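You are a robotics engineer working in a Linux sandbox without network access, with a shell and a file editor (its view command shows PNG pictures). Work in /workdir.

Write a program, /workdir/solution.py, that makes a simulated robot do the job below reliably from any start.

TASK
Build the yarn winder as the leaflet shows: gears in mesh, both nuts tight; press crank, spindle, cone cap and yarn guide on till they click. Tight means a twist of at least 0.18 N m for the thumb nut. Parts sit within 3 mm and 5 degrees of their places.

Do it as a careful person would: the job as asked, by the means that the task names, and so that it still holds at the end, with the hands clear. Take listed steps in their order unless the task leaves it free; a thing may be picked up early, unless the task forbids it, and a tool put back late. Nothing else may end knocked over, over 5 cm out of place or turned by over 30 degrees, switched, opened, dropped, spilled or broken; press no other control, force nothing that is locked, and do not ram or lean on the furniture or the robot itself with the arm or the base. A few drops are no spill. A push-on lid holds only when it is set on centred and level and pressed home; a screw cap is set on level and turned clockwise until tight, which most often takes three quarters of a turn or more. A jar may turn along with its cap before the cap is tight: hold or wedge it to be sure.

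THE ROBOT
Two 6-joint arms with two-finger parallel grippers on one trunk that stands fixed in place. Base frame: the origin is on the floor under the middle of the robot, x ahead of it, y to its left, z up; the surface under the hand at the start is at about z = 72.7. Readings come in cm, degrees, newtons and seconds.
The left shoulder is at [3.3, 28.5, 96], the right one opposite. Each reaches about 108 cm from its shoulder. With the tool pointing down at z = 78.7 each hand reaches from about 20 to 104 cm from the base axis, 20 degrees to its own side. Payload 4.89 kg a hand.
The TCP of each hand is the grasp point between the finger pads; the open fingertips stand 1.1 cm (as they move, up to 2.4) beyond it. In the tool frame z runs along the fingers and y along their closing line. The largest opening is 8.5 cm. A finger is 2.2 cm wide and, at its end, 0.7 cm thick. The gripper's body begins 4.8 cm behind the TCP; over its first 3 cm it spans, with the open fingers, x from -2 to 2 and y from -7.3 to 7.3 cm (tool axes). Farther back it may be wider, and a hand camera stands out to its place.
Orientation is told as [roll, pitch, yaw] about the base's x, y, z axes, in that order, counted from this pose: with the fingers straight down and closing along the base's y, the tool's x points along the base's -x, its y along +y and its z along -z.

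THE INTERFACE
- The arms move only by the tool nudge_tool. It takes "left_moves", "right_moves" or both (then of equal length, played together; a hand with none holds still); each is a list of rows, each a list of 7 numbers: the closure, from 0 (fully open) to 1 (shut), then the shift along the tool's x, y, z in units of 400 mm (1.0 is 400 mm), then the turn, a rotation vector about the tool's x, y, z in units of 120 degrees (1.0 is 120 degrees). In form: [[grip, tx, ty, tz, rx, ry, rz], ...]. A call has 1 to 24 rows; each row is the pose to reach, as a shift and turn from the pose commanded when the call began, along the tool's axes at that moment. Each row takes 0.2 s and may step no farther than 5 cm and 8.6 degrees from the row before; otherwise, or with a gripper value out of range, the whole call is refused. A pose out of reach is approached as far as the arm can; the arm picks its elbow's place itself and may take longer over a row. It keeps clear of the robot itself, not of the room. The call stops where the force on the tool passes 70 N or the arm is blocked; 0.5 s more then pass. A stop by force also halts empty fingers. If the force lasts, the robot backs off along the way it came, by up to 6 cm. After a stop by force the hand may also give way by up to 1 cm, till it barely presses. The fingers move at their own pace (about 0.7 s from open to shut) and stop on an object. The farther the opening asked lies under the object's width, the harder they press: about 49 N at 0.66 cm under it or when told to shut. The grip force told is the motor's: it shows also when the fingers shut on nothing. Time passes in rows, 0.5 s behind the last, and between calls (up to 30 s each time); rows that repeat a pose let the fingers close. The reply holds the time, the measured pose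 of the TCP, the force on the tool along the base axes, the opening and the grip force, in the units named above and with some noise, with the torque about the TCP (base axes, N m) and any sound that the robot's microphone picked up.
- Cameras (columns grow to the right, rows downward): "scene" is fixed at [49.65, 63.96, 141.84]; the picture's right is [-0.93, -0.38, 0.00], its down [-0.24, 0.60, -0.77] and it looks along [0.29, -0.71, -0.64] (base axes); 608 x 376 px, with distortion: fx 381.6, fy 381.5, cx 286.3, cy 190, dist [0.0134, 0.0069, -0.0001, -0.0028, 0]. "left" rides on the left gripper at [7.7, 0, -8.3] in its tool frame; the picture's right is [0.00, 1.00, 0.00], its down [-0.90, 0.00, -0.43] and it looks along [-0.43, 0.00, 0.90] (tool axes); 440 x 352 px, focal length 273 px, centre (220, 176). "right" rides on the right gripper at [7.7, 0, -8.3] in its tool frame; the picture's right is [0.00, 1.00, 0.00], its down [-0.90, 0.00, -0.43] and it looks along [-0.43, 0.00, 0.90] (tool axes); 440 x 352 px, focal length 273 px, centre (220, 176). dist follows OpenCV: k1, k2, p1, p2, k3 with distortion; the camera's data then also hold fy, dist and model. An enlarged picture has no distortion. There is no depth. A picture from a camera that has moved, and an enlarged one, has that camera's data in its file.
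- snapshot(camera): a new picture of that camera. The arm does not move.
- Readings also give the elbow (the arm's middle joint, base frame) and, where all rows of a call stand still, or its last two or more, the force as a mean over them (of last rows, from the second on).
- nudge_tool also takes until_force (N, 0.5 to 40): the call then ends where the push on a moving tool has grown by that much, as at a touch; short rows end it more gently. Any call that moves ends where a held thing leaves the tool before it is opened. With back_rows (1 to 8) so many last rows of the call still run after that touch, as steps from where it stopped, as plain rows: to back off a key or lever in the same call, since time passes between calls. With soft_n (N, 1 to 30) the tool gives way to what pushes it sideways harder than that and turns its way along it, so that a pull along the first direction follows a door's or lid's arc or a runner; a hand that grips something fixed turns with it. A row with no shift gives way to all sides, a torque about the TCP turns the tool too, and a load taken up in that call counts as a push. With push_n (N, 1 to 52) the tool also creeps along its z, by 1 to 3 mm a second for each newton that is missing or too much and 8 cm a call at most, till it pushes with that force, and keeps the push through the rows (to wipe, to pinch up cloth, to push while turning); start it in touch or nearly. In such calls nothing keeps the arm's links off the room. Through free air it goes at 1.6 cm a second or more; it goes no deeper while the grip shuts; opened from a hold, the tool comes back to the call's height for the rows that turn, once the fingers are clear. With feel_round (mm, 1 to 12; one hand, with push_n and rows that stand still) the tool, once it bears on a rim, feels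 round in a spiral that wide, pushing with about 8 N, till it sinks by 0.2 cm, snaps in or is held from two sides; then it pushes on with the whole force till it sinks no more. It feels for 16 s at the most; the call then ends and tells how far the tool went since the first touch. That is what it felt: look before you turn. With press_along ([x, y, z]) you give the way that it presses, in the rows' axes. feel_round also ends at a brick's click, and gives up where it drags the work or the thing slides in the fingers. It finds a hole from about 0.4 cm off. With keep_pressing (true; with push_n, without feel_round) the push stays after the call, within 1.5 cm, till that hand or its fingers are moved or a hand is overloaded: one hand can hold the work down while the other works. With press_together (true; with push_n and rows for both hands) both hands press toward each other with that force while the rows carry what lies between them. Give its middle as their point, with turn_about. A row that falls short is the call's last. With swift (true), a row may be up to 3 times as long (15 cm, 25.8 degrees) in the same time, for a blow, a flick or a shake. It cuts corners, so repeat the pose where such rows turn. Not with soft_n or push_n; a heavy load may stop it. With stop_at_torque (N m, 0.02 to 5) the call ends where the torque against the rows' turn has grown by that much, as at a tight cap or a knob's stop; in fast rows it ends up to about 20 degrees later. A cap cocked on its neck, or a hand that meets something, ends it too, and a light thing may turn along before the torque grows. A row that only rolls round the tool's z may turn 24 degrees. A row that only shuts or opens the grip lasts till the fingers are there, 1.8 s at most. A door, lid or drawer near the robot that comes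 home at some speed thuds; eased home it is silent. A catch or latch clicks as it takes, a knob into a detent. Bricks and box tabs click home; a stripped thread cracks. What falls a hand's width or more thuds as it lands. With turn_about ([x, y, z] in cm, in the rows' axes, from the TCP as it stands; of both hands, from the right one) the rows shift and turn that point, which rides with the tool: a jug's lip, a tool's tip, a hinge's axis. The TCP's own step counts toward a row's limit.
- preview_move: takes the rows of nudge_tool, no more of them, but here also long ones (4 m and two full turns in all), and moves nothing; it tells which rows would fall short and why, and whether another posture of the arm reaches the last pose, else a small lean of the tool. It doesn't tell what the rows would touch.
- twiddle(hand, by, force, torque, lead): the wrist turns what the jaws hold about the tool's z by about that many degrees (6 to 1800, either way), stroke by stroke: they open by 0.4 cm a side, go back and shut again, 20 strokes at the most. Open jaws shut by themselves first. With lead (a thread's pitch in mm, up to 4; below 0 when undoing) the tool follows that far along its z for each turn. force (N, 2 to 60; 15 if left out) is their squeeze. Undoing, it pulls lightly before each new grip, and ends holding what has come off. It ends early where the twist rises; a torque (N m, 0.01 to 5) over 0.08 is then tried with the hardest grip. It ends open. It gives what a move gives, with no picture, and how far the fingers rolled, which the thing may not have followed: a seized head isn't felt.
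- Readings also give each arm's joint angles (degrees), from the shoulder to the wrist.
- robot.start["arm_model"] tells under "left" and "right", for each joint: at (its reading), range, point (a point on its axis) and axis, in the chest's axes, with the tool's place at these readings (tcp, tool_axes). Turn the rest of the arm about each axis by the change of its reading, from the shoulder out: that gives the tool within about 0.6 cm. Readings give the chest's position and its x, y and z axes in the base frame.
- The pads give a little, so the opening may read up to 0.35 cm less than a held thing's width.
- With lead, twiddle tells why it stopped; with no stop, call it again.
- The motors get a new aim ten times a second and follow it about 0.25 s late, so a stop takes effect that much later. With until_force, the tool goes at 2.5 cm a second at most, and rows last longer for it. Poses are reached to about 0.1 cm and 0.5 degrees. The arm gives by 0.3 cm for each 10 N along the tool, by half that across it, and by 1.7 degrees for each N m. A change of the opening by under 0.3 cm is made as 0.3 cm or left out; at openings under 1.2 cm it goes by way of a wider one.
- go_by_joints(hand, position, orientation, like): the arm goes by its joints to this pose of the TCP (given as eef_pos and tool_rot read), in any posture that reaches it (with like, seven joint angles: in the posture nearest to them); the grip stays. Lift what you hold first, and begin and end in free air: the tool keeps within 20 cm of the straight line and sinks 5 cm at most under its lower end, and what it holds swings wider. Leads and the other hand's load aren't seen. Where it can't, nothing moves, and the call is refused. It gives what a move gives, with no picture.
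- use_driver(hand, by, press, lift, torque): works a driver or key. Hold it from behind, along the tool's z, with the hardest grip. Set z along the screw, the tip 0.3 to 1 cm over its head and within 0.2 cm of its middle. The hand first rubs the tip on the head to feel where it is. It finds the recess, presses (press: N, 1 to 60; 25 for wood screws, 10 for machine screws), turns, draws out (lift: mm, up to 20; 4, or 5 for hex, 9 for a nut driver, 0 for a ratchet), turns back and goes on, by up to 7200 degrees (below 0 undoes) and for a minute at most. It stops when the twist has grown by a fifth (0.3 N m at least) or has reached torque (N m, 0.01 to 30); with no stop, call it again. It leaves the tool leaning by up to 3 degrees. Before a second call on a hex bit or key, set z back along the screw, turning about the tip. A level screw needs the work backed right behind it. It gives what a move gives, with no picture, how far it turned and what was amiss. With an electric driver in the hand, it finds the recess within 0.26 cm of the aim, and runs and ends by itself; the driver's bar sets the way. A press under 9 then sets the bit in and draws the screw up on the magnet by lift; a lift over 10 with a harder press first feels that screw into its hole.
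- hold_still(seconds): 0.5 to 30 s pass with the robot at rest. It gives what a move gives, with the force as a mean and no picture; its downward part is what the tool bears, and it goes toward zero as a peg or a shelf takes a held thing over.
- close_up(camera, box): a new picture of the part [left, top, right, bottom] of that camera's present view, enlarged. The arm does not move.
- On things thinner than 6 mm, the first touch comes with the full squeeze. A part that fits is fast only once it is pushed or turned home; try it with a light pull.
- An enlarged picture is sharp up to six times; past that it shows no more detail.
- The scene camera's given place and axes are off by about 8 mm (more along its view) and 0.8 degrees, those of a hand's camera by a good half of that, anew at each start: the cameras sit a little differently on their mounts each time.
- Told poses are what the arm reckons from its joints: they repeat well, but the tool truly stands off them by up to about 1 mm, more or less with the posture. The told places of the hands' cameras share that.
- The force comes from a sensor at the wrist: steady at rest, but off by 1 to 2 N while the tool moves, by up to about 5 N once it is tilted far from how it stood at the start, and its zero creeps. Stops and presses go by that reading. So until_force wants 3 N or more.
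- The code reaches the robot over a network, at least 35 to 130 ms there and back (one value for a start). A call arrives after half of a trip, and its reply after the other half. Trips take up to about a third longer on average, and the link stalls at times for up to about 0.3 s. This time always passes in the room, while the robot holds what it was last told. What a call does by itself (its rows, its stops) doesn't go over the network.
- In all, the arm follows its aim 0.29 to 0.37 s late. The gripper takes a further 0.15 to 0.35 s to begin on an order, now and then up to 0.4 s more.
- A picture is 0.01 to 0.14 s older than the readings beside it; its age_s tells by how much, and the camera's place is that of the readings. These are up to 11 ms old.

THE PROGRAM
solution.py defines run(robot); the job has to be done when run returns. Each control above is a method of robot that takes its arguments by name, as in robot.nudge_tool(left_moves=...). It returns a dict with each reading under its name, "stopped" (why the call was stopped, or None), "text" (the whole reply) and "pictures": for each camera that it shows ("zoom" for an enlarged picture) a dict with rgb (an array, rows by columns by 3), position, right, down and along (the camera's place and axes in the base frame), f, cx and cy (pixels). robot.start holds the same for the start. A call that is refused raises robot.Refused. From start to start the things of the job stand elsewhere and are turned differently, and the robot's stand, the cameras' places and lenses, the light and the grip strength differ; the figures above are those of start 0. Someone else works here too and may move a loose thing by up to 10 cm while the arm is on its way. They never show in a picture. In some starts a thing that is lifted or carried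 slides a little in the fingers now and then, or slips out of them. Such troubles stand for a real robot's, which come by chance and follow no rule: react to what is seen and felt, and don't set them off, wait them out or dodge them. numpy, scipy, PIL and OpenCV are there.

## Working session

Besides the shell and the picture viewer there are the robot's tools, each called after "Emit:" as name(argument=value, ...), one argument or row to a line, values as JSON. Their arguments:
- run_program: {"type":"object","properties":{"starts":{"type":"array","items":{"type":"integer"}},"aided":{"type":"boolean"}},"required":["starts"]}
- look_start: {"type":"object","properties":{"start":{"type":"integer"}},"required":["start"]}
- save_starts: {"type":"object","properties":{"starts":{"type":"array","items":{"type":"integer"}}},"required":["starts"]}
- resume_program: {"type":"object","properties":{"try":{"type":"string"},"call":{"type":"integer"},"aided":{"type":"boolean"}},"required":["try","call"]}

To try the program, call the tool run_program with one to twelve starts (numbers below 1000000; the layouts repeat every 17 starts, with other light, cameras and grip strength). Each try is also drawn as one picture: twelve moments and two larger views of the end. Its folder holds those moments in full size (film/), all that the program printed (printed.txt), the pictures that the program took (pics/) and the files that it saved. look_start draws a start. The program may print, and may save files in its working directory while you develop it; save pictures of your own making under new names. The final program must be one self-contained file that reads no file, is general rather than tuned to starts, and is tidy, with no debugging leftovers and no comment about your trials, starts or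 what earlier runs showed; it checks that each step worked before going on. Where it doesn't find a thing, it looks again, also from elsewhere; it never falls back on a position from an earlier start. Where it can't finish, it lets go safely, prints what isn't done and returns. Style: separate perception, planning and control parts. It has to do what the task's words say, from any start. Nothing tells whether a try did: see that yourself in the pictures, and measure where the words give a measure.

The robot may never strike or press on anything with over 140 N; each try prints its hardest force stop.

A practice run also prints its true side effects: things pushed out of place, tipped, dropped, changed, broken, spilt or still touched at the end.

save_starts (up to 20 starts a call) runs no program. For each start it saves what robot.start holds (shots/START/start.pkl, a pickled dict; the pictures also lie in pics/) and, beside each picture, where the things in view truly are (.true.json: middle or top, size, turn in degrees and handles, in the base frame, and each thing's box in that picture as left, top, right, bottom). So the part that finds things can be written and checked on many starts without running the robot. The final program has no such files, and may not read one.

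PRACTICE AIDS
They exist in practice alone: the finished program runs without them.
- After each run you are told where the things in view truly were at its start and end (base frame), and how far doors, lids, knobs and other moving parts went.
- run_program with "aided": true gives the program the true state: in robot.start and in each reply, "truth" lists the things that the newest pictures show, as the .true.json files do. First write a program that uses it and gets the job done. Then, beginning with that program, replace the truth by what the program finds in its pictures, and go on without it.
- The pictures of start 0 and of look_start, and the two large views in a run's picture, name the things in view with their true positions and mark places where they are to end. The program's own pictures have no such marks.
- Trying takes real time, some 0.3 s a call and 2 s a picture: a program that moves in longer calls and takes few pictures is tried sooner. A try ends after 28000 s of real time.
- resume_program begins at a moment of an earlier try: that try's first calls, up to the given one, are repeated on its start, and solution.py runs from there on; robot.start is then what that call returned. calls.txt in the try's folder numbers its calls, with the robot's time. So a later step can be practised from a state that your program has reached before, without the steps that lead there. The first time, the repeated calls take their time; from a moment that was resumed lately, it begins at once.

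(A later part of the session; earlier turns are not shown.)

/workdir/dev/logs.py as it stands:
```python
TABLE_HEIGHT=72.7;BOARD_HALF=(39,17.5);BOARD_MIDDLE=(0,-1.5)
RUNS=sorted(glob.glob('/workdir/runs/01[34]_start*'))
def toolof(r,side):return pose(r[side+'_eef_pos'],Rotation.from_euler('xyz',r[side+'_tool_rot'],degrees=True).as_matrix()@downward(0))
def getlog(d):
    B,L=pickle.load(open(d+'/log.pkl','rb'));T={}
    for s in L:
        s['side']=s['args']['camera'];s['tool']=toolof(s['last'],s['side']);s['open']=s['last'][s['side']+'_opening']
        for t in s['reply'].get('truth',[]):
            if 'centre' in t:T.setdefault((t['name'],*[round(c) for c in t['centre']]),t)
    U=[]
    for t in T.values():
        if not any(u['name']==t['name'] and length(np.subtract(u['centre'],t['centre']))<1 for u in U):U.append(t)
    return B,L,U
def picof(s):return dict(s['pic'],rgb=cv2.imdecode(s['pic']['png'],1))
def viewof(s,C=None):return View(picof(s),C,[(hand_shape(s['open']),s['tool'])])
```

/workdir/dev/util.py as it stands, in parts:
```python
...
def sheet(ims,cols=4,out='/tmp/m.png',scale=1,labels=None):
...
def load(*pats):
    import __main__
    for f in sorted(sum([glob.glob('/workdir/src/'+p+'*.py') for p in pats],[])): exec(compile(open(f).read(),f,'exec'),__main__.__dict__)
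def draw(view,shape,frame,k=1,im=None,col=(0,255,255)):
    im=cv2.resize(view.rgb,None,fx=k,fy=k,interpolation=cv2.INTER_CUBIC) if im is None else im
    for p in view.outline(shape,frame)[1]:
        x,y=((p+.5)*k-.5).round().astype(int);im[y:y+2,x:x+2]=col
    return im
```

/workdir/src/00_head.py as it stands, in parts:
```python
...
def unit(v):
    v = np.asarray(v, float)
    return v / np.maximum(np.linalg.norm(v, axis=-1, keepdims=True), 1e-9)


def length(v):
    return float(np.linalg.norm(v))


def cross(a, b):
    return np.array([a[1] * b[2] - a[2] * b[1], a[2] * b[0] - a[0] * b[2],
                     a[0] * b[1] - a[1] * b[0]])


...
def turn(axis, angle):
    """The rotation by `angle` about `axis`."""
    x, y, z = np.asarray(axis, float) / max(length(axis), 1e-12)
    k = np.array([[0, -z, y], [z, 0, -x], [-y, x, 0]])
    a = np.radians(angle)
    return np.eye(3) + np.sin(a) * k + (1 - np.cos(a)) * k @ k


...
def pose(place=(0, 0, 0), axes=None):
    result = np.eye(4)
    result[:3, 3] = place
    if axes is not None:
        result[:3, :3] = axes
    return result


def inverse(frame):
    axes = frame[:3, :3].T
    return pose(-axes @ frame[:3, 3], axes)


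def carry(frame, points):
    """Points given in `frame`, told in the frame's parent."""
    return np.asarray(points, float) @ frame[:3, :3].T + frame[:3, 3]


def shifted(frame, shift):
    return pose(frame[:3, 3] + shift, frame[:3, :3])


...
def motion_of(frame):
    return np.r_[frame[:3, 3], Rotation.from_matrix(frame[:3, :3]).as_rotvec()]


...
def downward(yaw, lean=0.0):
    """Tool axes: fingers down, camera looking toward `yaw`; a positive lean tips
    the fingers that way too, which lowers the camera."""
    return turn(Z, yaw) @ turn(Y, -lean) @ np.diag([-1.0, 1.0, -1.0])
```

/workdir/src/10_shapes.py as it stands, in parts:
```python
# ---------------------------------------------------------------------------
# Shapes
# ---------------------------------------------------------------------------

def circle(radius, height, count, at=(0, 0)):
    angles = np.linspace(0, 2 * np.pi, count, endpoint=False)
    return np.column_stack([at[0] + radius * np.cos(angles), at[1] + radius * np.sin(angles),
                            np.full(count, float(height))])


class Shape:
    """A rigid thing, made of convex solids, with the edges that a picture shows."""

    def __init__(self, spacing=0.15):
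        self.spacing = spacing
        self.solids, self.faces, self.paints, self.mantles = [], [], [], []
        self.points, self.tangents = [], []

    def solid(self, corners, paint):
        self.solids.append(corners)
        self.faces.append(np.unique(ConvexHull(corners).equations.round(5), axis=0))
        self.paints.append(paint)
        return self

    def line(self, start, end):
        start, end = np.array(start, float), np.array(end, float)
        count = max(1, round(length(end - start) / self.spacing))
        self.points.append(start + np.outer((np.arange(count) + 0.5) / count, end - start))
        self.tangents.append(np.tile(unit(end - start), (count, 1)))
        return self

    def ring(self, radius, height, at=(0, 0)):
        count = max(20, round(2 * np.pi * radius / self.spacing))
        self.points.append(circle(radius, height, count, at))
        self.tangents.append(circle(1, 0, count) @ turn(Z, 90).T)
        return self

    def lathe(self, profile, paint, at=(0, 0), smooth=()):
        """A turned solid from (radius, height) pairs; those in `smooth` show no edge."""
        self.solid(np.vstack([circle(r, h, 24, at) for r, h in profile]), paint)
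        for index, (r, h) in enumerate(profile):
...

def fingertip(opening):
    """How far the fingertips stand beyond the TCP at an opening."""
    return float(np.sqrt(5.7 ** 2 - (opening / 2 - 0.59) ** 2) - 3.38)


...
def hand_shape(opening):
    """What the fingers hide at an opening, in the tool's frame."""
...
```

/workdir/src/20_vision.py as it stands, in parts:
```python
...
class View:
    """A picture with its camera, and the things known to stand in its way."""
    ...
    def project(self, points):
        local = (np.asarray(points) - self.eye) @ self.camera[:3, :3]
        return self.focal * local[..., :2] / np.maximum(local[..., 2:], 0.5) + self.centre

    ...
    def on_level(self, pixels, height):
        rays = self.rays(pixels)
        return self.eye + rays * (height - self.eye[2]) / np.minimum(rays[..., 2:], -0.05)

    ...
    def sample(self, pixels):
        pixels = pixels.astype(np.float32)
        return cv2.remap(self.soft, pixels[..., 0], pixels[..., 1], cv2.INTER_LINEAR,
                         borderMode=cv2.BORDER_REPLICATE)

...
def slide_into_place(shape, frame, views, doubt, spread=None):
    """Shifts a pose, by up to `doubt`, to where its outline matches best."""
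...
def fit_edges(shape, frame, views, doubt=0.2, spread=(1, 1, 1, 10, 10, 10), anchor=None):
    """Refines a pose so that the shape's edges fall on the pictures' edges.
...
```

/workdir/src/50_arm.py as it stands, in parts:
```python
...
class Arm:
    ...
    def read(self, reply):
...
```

View /tmp/m.png

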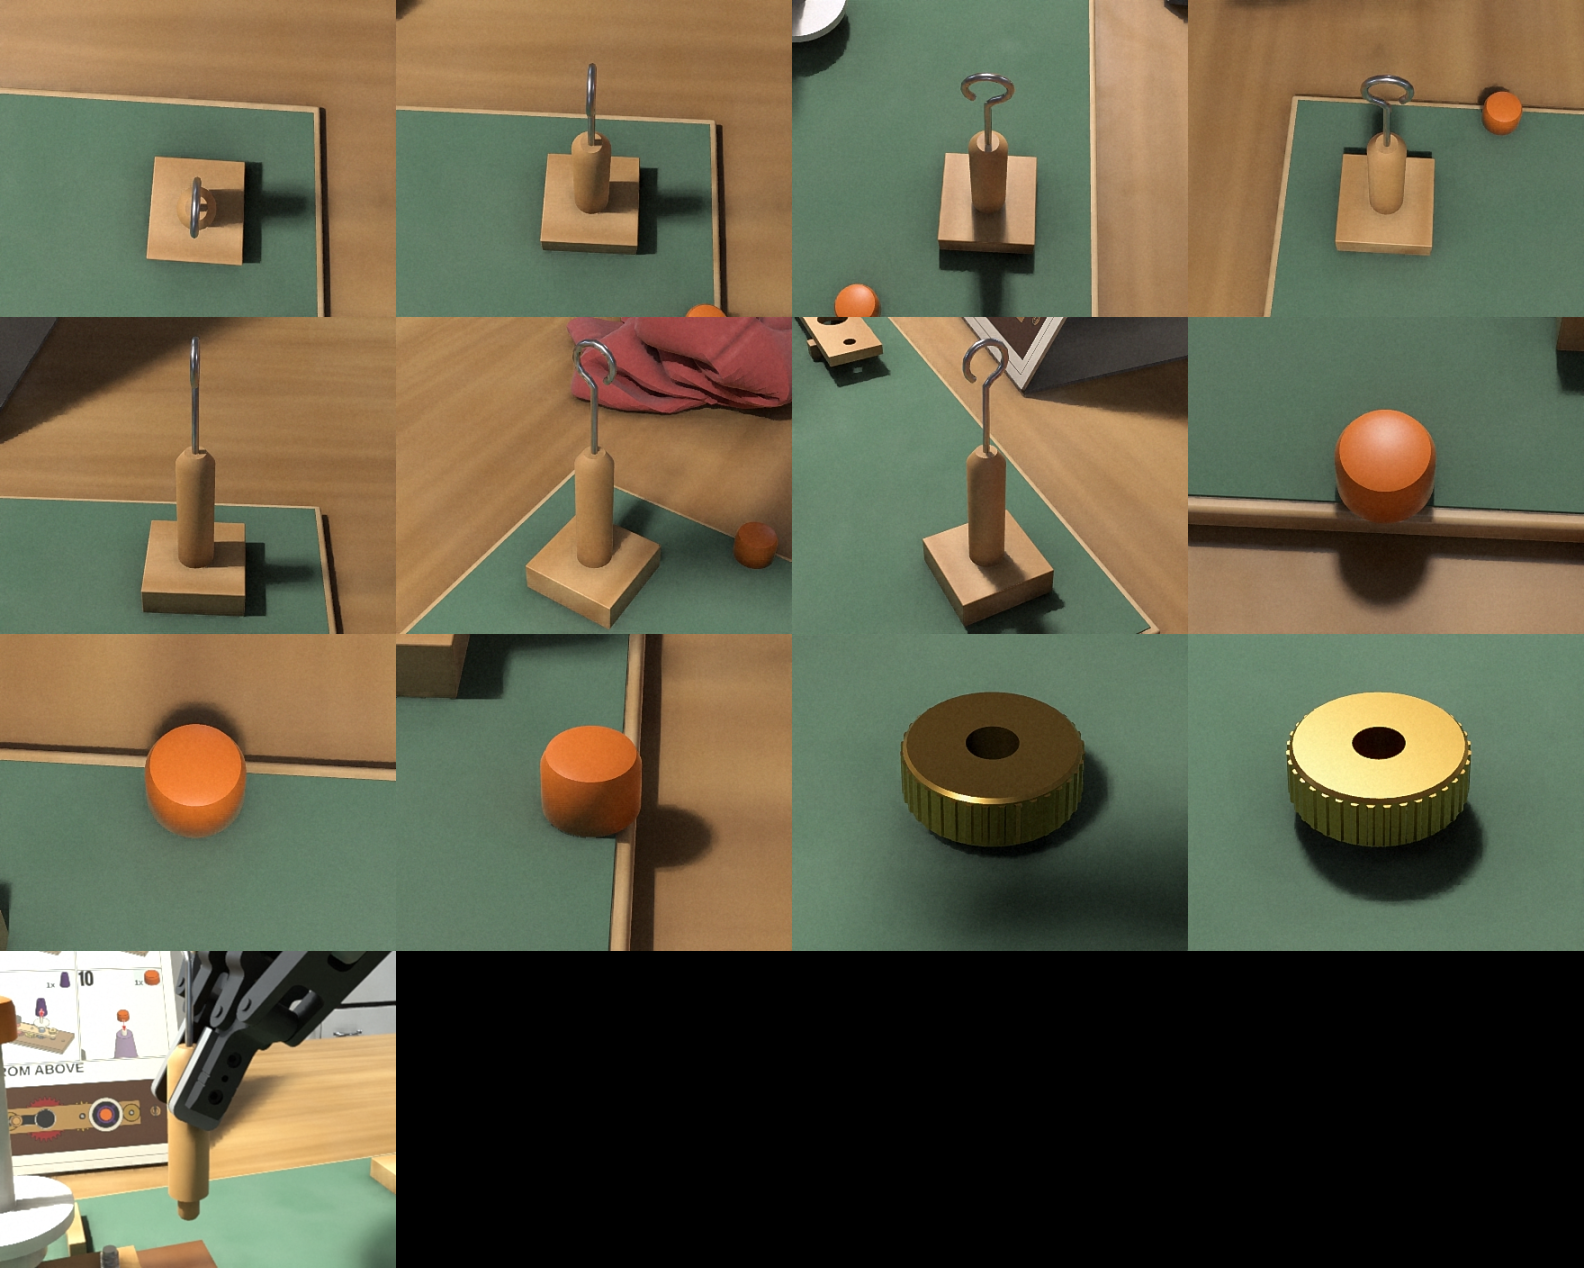

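```bash
cd /workdir && python - <<'E'
p='src/10_shapes.py';s=open(p).read()
tail=s[s.index('def fingertip'):]
head='''# ---------------------------------------------------------------------------
# Shapes
# ---------------------------------------------------------------------------

def circle(radius, height, count, at=(0, 0)):
    angles = np.linspace(0, 2 * np.pi, count, endpoint=False)
    return np.column_stack([at[0] + radius * np.cos(angles), at[1] + radius * np.sin(angles),
                            np.full(count, float(height))])


class Shape:
    """A rigid thing: convex solids, the edges that a picture shows, and its bulk."""

    def __init__(self, spacing=0.15):
        self.spacing = spacing
        self.solids, self.faces, self.paints = [], [], []
        self.points, self.tangents, self.mantles, self.wires = [], [], [], []
        self.bulk = []

    def solid(self, corners, paint):
        self.solids.append(corners)
        self.faces.append(np.unique(ConvexHull(corners).equations.round(5), axis=0))
        self.paints.append(paint)
        return self

    def prism(self, at, low, high, half=(0, 0), radii=(0, 0)):
        """Adds bulk: a rectangle, rounded by a radius that may taper from low to high."""
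        self.bulk.append([*at, low, high, *half, *radii])
        return self

    def line(self, start, end):
        start, end = np.array(start, float), np.array(end, float)
        count = max(1, round(length(end - start) / self.spacing))
        self.points.append(start + np.outer((np.arange(count) + 0.5) / count, end - start))
        self.tangents.append(np.tile(unit(end - start), (count, 1)))
        return self

    def ring(self, radius, height, at=(0, 0)):
        count = max(20, round(2 * np.pi * radius / self.spacing))
        self.points.append(circle(radius, height, count, at))
        self.tangents.append(circle(1, 0, count) @ turn(Z, 90).T)
        return self

    def wire(self, path, radius):
        self.wires.append((path, unit(np.gradient(path, axis=0)), radius))
        return self

    def lathe(self, profile, paint, at=(0, 0), smooth=()):
        """A turned solid from (radius, height) pairs; those in `smooth` show no edge."""
        self.solid(np.vstack([circle(r, h, 24, at) for r, h in profile]), paint)
        for index, (r, h) in enumerate(profile):
            if index not in smooth:
                self.ring(r, h, at)
        for (r0, h0), (r1, h1) in zip(profile, profile[1:]):
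            count = int((h1 - h0) / self.spacing)
            for t in (np.arange(count) + 0.5) / max(count, 1):
                self.mantles.append([*at, h0 + t * (h1 - h0), r0 + t * (r1 - r0),
                                     (r1 - r0) / (h1 - h0)])
        radii, heights = zip(*profile)
        return self.prism(at, heights[0], heights[-1],
                          radii=radii if len(radii) == 2 else [max(radii)] * 2)

    def box(self, low, high, paint=None, edges=True):
        corners = np.array(list(itertools.product(*zip(low, high))), float)
        for a, b in itertools.combinations(corners if edges else [], 2):
            if np.count_nonzero(a - b) == 1:
                self.line(a, b)
        self.prism(corners.mean(axis=0)[:2], low[2], high[2], np.ptp(corners, axis=0)[:2] / 2)
        return self.solid(corners, paint)

    def teeth(self, count, flank, height, paint):
        """A ring of teeth; `flank` holds (radius, half width) pairs from root to tip."""
        outline = [(r, -w) for r, w in flank] + [(r, w) for r, w in flank[::-1]]
        for index in range(count):
            spin = turn(Z, 360 * index / count)
            rims = [np.array([[x, y, h] for x, y in outline]) @ spin.T for h in (0, height)]
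            self.solid(np.vstack(rims), paint)
            for rim in rims:
                for a, b in zip(rim, rim[1:]):
                    self.line(a, b)
        return self.prism((0, 0), 0, height, radii=[flank[-1][0]] * 2)

    def hides(self, points, eye, skin=-0.012):
        """Which of the points lie behind the shape, seen from `eye`."""
        faces = np.vstack(self.faces)
        firsts = np.cumsum([0] + [len(group) for group in self.faces[:-1]])
        rate = faces[:, :3] @ (eye - points).T + 1e-12
        crossing = (skin - faces[:, :3] @ points.T - faces[:, 3:]) / rate
        enters = np.maximum.reduceat(np.where(rate < 0, crossing, 0), firsts)
        leaves = np.minimum.reduceat(np.where(rate > 0, crossing, 1), firsts)
        return (enters < leaves).any(axis=0)

    def edges_from(self, eye):
        """Points on the creases and contours that show from `eye`, with their directions."""
        points, tangents = list(self.points), list(self.tangents)
        mantles = np.reshape(self.mantles, (-1, 5))
        centre, radius, slope = mantles[:, :3], mantles[:, 3], mantles[:, 4]
        away = eye - centre
        cosine = (radius + slope * away[:, 2]) / (np.hypot(away[:, 0], away[:, 1]) + 1e-9)
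        shows = np.abs(cosine) < 1
        for side in (-1, 1):
            angle = np.arctan2(away[:, 1], away[:, 0]) + side * np.arccos(cosine.clip(-1, 1))
            out = np.column_stack([np.cos(angle), np.sin(angle), 0 * angle])
            points.append((centre + radius[:, None] * out)[shows])
            tangents.append(unit(slope[:, None] * out + Z)[shows])
            for path, along, thickness in self.wires:
                points.append(path + side * thickness * unit(np.cross(along, eye - path)))
                tangents.append(along)
        points, tangents = np.vstack(points), np.vstack(tangents)
        shows = ~self.hides(points, eye)
        return points[shows], tangents[shows]

    def distance(self, points):
        """How far each point is from the shape's bulk; negative inside."""
        nearest = np.inf
        x, y, z = np.moveaxis(np.asarray(points), -1, 0)
        for at_x, at_y, low, high, half_x, half_y, foot, top in self.bulk:
            aside = signed_hypot(np.abs(x - at_x) - half_x, np.abs(y - at_y) - half_y)
            aside -= foot + (top - foot) * np.clip((z - low) / (high - low), 0, 1)
            nearest = np.minimum(nearest, signed_hypot(aside, np.maximum(low - z, z - high)))
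        return nearest

    @property
    def corners(self):
        return np.vstack(self.solids + [path for path, _, _ in self.wires])


def signed_hypot(a, b):
    """The distance from a corner, given the distances from its two sides."""
    return np.where((a > 0) & (b > 0), np.sqrt(a * a + b * b), np.maximum(a, b))


'''
open(p,'w').write(head+tail)
E
cat > dev/dims.py <<'E'
def sharp(sh,L):
    t=[]
    for v,F in L:
        own,px,nn=v.outline(sh,F)
        if len(own)<5:continue
        g=np.linalg.norm(v.sample((px+nn*.8)[None])-v.sample((px-nn*.8)[None]),axis=2)[0];t.append(g/(g+25))
    return np.concatenate(t).mean()
def tune(mk,P,groups,spread,steps=(.15,.08,.04,.02),fixed=()):
    """groups: [views, frame]"""
    for it,st in enumerate(steps):
        sh=mk(**P);L=[];sup=[]
        for g in groups:
            f=fit_edges(sh,g[1],g[0],.08,spread);g[1]=f.frame;sup.append(f.support)
            for v in g[0]:
                d=fit_edges(sh,g[1],[v],.05,(.04,.04,.04,.03,.03,.03)).frame[:3,3]-g[1][:3,3];ray=unit(g[1][:3,3]-v.eye)
                L.append((v,shifted(g[1],d-ray*(d@ray))))
        for k,x in P.items():
            if k in fixed:continue
            c=x+np.linspace(-1,1,9)*st*(.3 if abs(x)<.35 else 100 if abs(x)>15 else 1)
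            P[k]=round(float(c[np.argmax([sharp(mk(**{**P,k:y}),L) for y in c])]),3)
    print(np.round(np.mean(sup),3),P);return P
E
cat > /tmp/a.py <<'E'
exec(open('dev/util.py').read());load('0','1','2','3');exec(open('dev/logs.py').read());exec(open('dev/dims.py').read())
S=pickle.load(open('runs/006_start7/shots.pkl','rb'));C,P,_=pickle.load(open('dev/cal7.pkl','rb'))
V=lambda n,S=S:[View(s['pic'],C[s['side']],[(hand_shape(s['open']),s['tool'])]) for s in S if s['tag']==n]
def guide(r,z1,r2,z2,w,R,zc,a0,a1,b=2.5,h=1.2,block=True,p=.5,p2=.4,c=.15,z0=0):
    a=np.radians(np.linspace(a0,a1,40))
    sh=Shape().lathe([(r,1.2),(r,z1),(r2,z2)],'wood',smooth=(1,)).wire(np.linspace([0,0,z2+.1],[0,0,11],18),w).wire(np.column_stack([0*a,R*np.cos(a),zc+R*np.sin(a)]),w)
    return sh.box([-b,-b,-.4],[b,b,h]) if block else sh.lathe([(p2,z0),(p,c),(p,1.2)],'wood',smooth=(1,))
vs=V('yarn guide');F=pose(P['yarn guide'][:3,3],P['base'][:3,:3]);print(carry(inverse(P['base']),F[:3,3]))
Q=dict(r=.9,z1=7.5,r2=.5,z2=8.1,w=.15,R=1.,zc=12.35,a0=-40,a1=250,b=2.5,h=1.2)
print([fit_edges(guide(**Q),F@pose(axes=turn(Z,a)),vs,.15).support for a in(0,180)])
g=[[vs,F]];Q=tune(guide,Q,g,(1,1,1,1,1,5));print(motion_of(inverse(P['base'])@g[0][1]))
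ims=[draw(vs[i],guide(**Q),g[0][1]) for i in(2,6)]
S2=pickle.load(open('runs/011_start7/shots.pkl','rb'))
cap=lambda r,c,r2,H,r0:Shape(.1).lathe([(r0,0),(r,H-c),(r2,H)],None,smooth=(1,))
g=[[V('cone cap'),P['cone cap']]];Qc=tune(cap,dict(r=1.1,r0=1.1,c=.3,r2=.98,H=1.6),g,(1,1,1,.1,.1,5));print(g[0][1][:3,3])
s=S2[4];v=V(s['tag'],S2)[0];F=s['tool']@pose([-.05,0,2.63],downward(0));f=fit_edges(cap(**Qc),F,[v],.1,(.2,.2,.2,.2,.2,1));print(f.support,(inverse(s['tool'])@f.frame)[:3,3]);ims.append(draw(v,cap(**Qc),f.frame))
rail=lambda x0,x1,w,l,h:Shape().box([x0-w,-l,0],[x0+w,l,h]).box([x1-w,-l,0],[x1+w,l,h])
v=V('done cone cap',S2);F=P['base']@pose([0,11.5,0]);print(carry(inverse(F),v[0].on_level([[157,197],[173,197],[157,268],[171,268],[368,210],[386,210],[358,277],[373,277]],F[2,3]+1.2)))
sheet(ims,4)
E
python /tmp/a.py
```

```text
[33.028 11.036  0.344]
[0.7437489618043011, 0.7468893340763036]
0.807 {'r': 0.9, 'z1': 7.57, 'r2': 0.503, 'z2': 7.82, 'w': 0.154, 'R': 0.887, 'zc': 12.433, 'a0': -33.75, 'a1': 226.0, 'b': 2.495, 'h': 1.152}
[33.014 11.019  0.361  0.001  0.003  0.003]
0.624 {'r': 1.11, 'r0': 1.057, 'c': 0.302, 'r2': 0.98, 'H': 1.6}
[ 74.244 -42.436  72.925]
0.756226996675607 [-0.134 -0.04   2.77 ]
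[[ 7.55  -2.893  1.173]
 [ 6.508 -2.965  1.177]
 [ 7.455  2.502  1.18 ]
 [ 6.492  2.433  1.183]
 [-6.27  -2.902  1.216]
 [-7.44  -2.983  1.22 ]
 [-6.414  2.24   1.222]
 [-7.441  2.167  1.225]]
```

View /tmp/m.png

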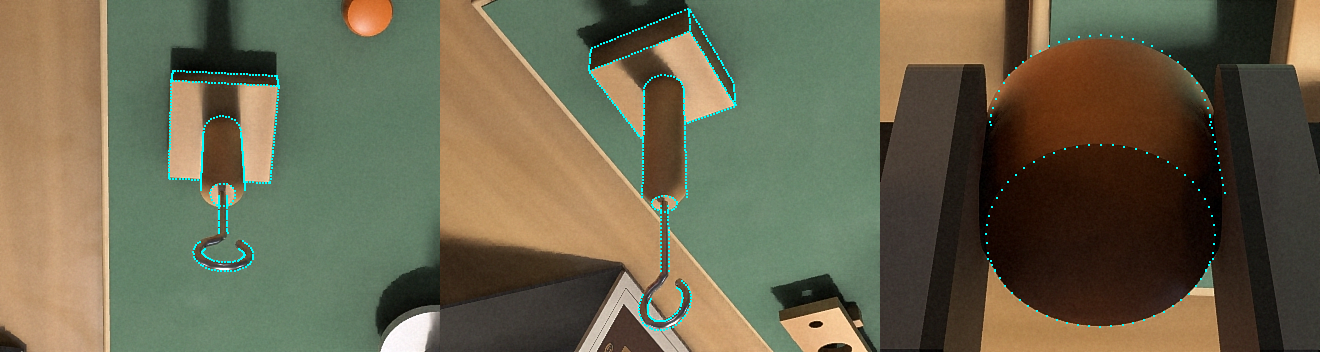

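```bash
cd /workdir && python - <<'E'
s=open('/tmp/a.py').read()
s=s[:s.index("print([fit_edges(guide")]+'''
Q.update(R=.89,zc=12.43,a0=-34,a1=230,z2=8.05,z1=7.5)
g=[[vs,F]];Q=tune(guide,Q,g,(1,1,1,1,1,5),(.06,.04,.02),('a0','a1','b','h','w'));print(motion_of(inverse(P['base'])@g[0][1]))
ims=[]
for i in(2,6):
    im=draw(vs[i],guide(**Q),g[0][1],3);u=(vs[i].project(carry(g[0][1],[0,.8,11.8]))*3).astype(int);cv2.circle(im,tuple(map(int,u)),5,(255,0,0),-1);ims.append(im[530:1020,500:830])
S2=pickle.load(open('runs/011_start7/shots.pkl','rb'))
cap=lambda r,c,r2,H,r0,c0:Shape(.1).lathe([(r0,0),(r,c0),(r,H-c),(r2,H)],None,smooth=(1,2))
s=S2[4];v=V(s['tag'],S2)[0];F=s['tool']@pose([-.05,0,2.68],downward(0))
g=[[V('cone cap'),P['cone cap']],[[v],F]];Qc=tune(cap,dict(r=1.1,r0=1.0,c0=.3,c=.3,r2=.98,H=1.6),g,(.2,.2,.2,.1,.1,5),(.1,.08,.05,.04,.02),('r','H'));print(g[0][1][:3,3],(inverse(s['tool'])@g[1][1])[:3,3])
ims.append(draw(v,cap(**Qc),g[1][1]))
s=S2[6];v=V(s['tag'],S2)[0];G=pose([2.78,0.03,6.62],downward(-93.16+180,28).T@turn(Z,-93.16));sh=guide(**Q,block=False)
f=fit_edges(sh,s['tool']@G,[v],.1,(.1,.1,.1,.3,.3,1));print(f.support,motion_of(inverse(s['tool']@G)@f.frame));ims.append(draw(v,sh,f.frame,3)[200:690,500:830])
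v=View(S2[7]['pic'],C['left']);F=P['base']@pose([11.8-.35,0,7.2]);mk=lambda p,p2,c,z0:Shape(.08).lathe([(.9,1.2),(.9,4)],None,smooth=(1,)).lathe([(p2,z0),(p,z0+c),(p,1.2)],None,smooth=(1,))
F=slide_into_place(mk(.5,.4,.15,0),F,[v],1);g=[[[v],F]];Qp=tune(mk,dict(p=.5,p2=.4,c=.15,z0=.4),g,(.3,.3,.3,.2,.2,1),(.4,.1,.05));ims.append(draw(v,mk(**Qp),g[0][1],4)[150:640,750:1100])
sheet(ims,5,scale=.8)
'''
open('/tmp/a.py','w').write(s)
E
python /tmp/a.py
```

```text
[33.028 11.036  0.344]
0.795 {'r': 0.9, 'z1': 7.395, 'r2': 0.485, 'z2': 7.93, 'w': 0.15, 'R': 0.89, 'zc': 12.455, 'a0': -34, 'a1': 230, 'b': 2.5, 'h': 1.2}
[33.014 11.022  0.328  0.001  0.003  0.002]
0.669 {'r': 1.1, 'r0': 0.95, 'c0': 0.278, 'c': 0.323, 'r2': 0.975, 'H': 1.6}
[ 74.245 -42.445  72.904] [ 0.141 -0.032  2.483]
0.8815161818064081 [-0.268 -0.018 -0.05  -0.004  0.004  0.   ]
0.839 {'p': 0.912, 'p2': -0.045, 'c': 0.308, 'z0': 0.775}
```

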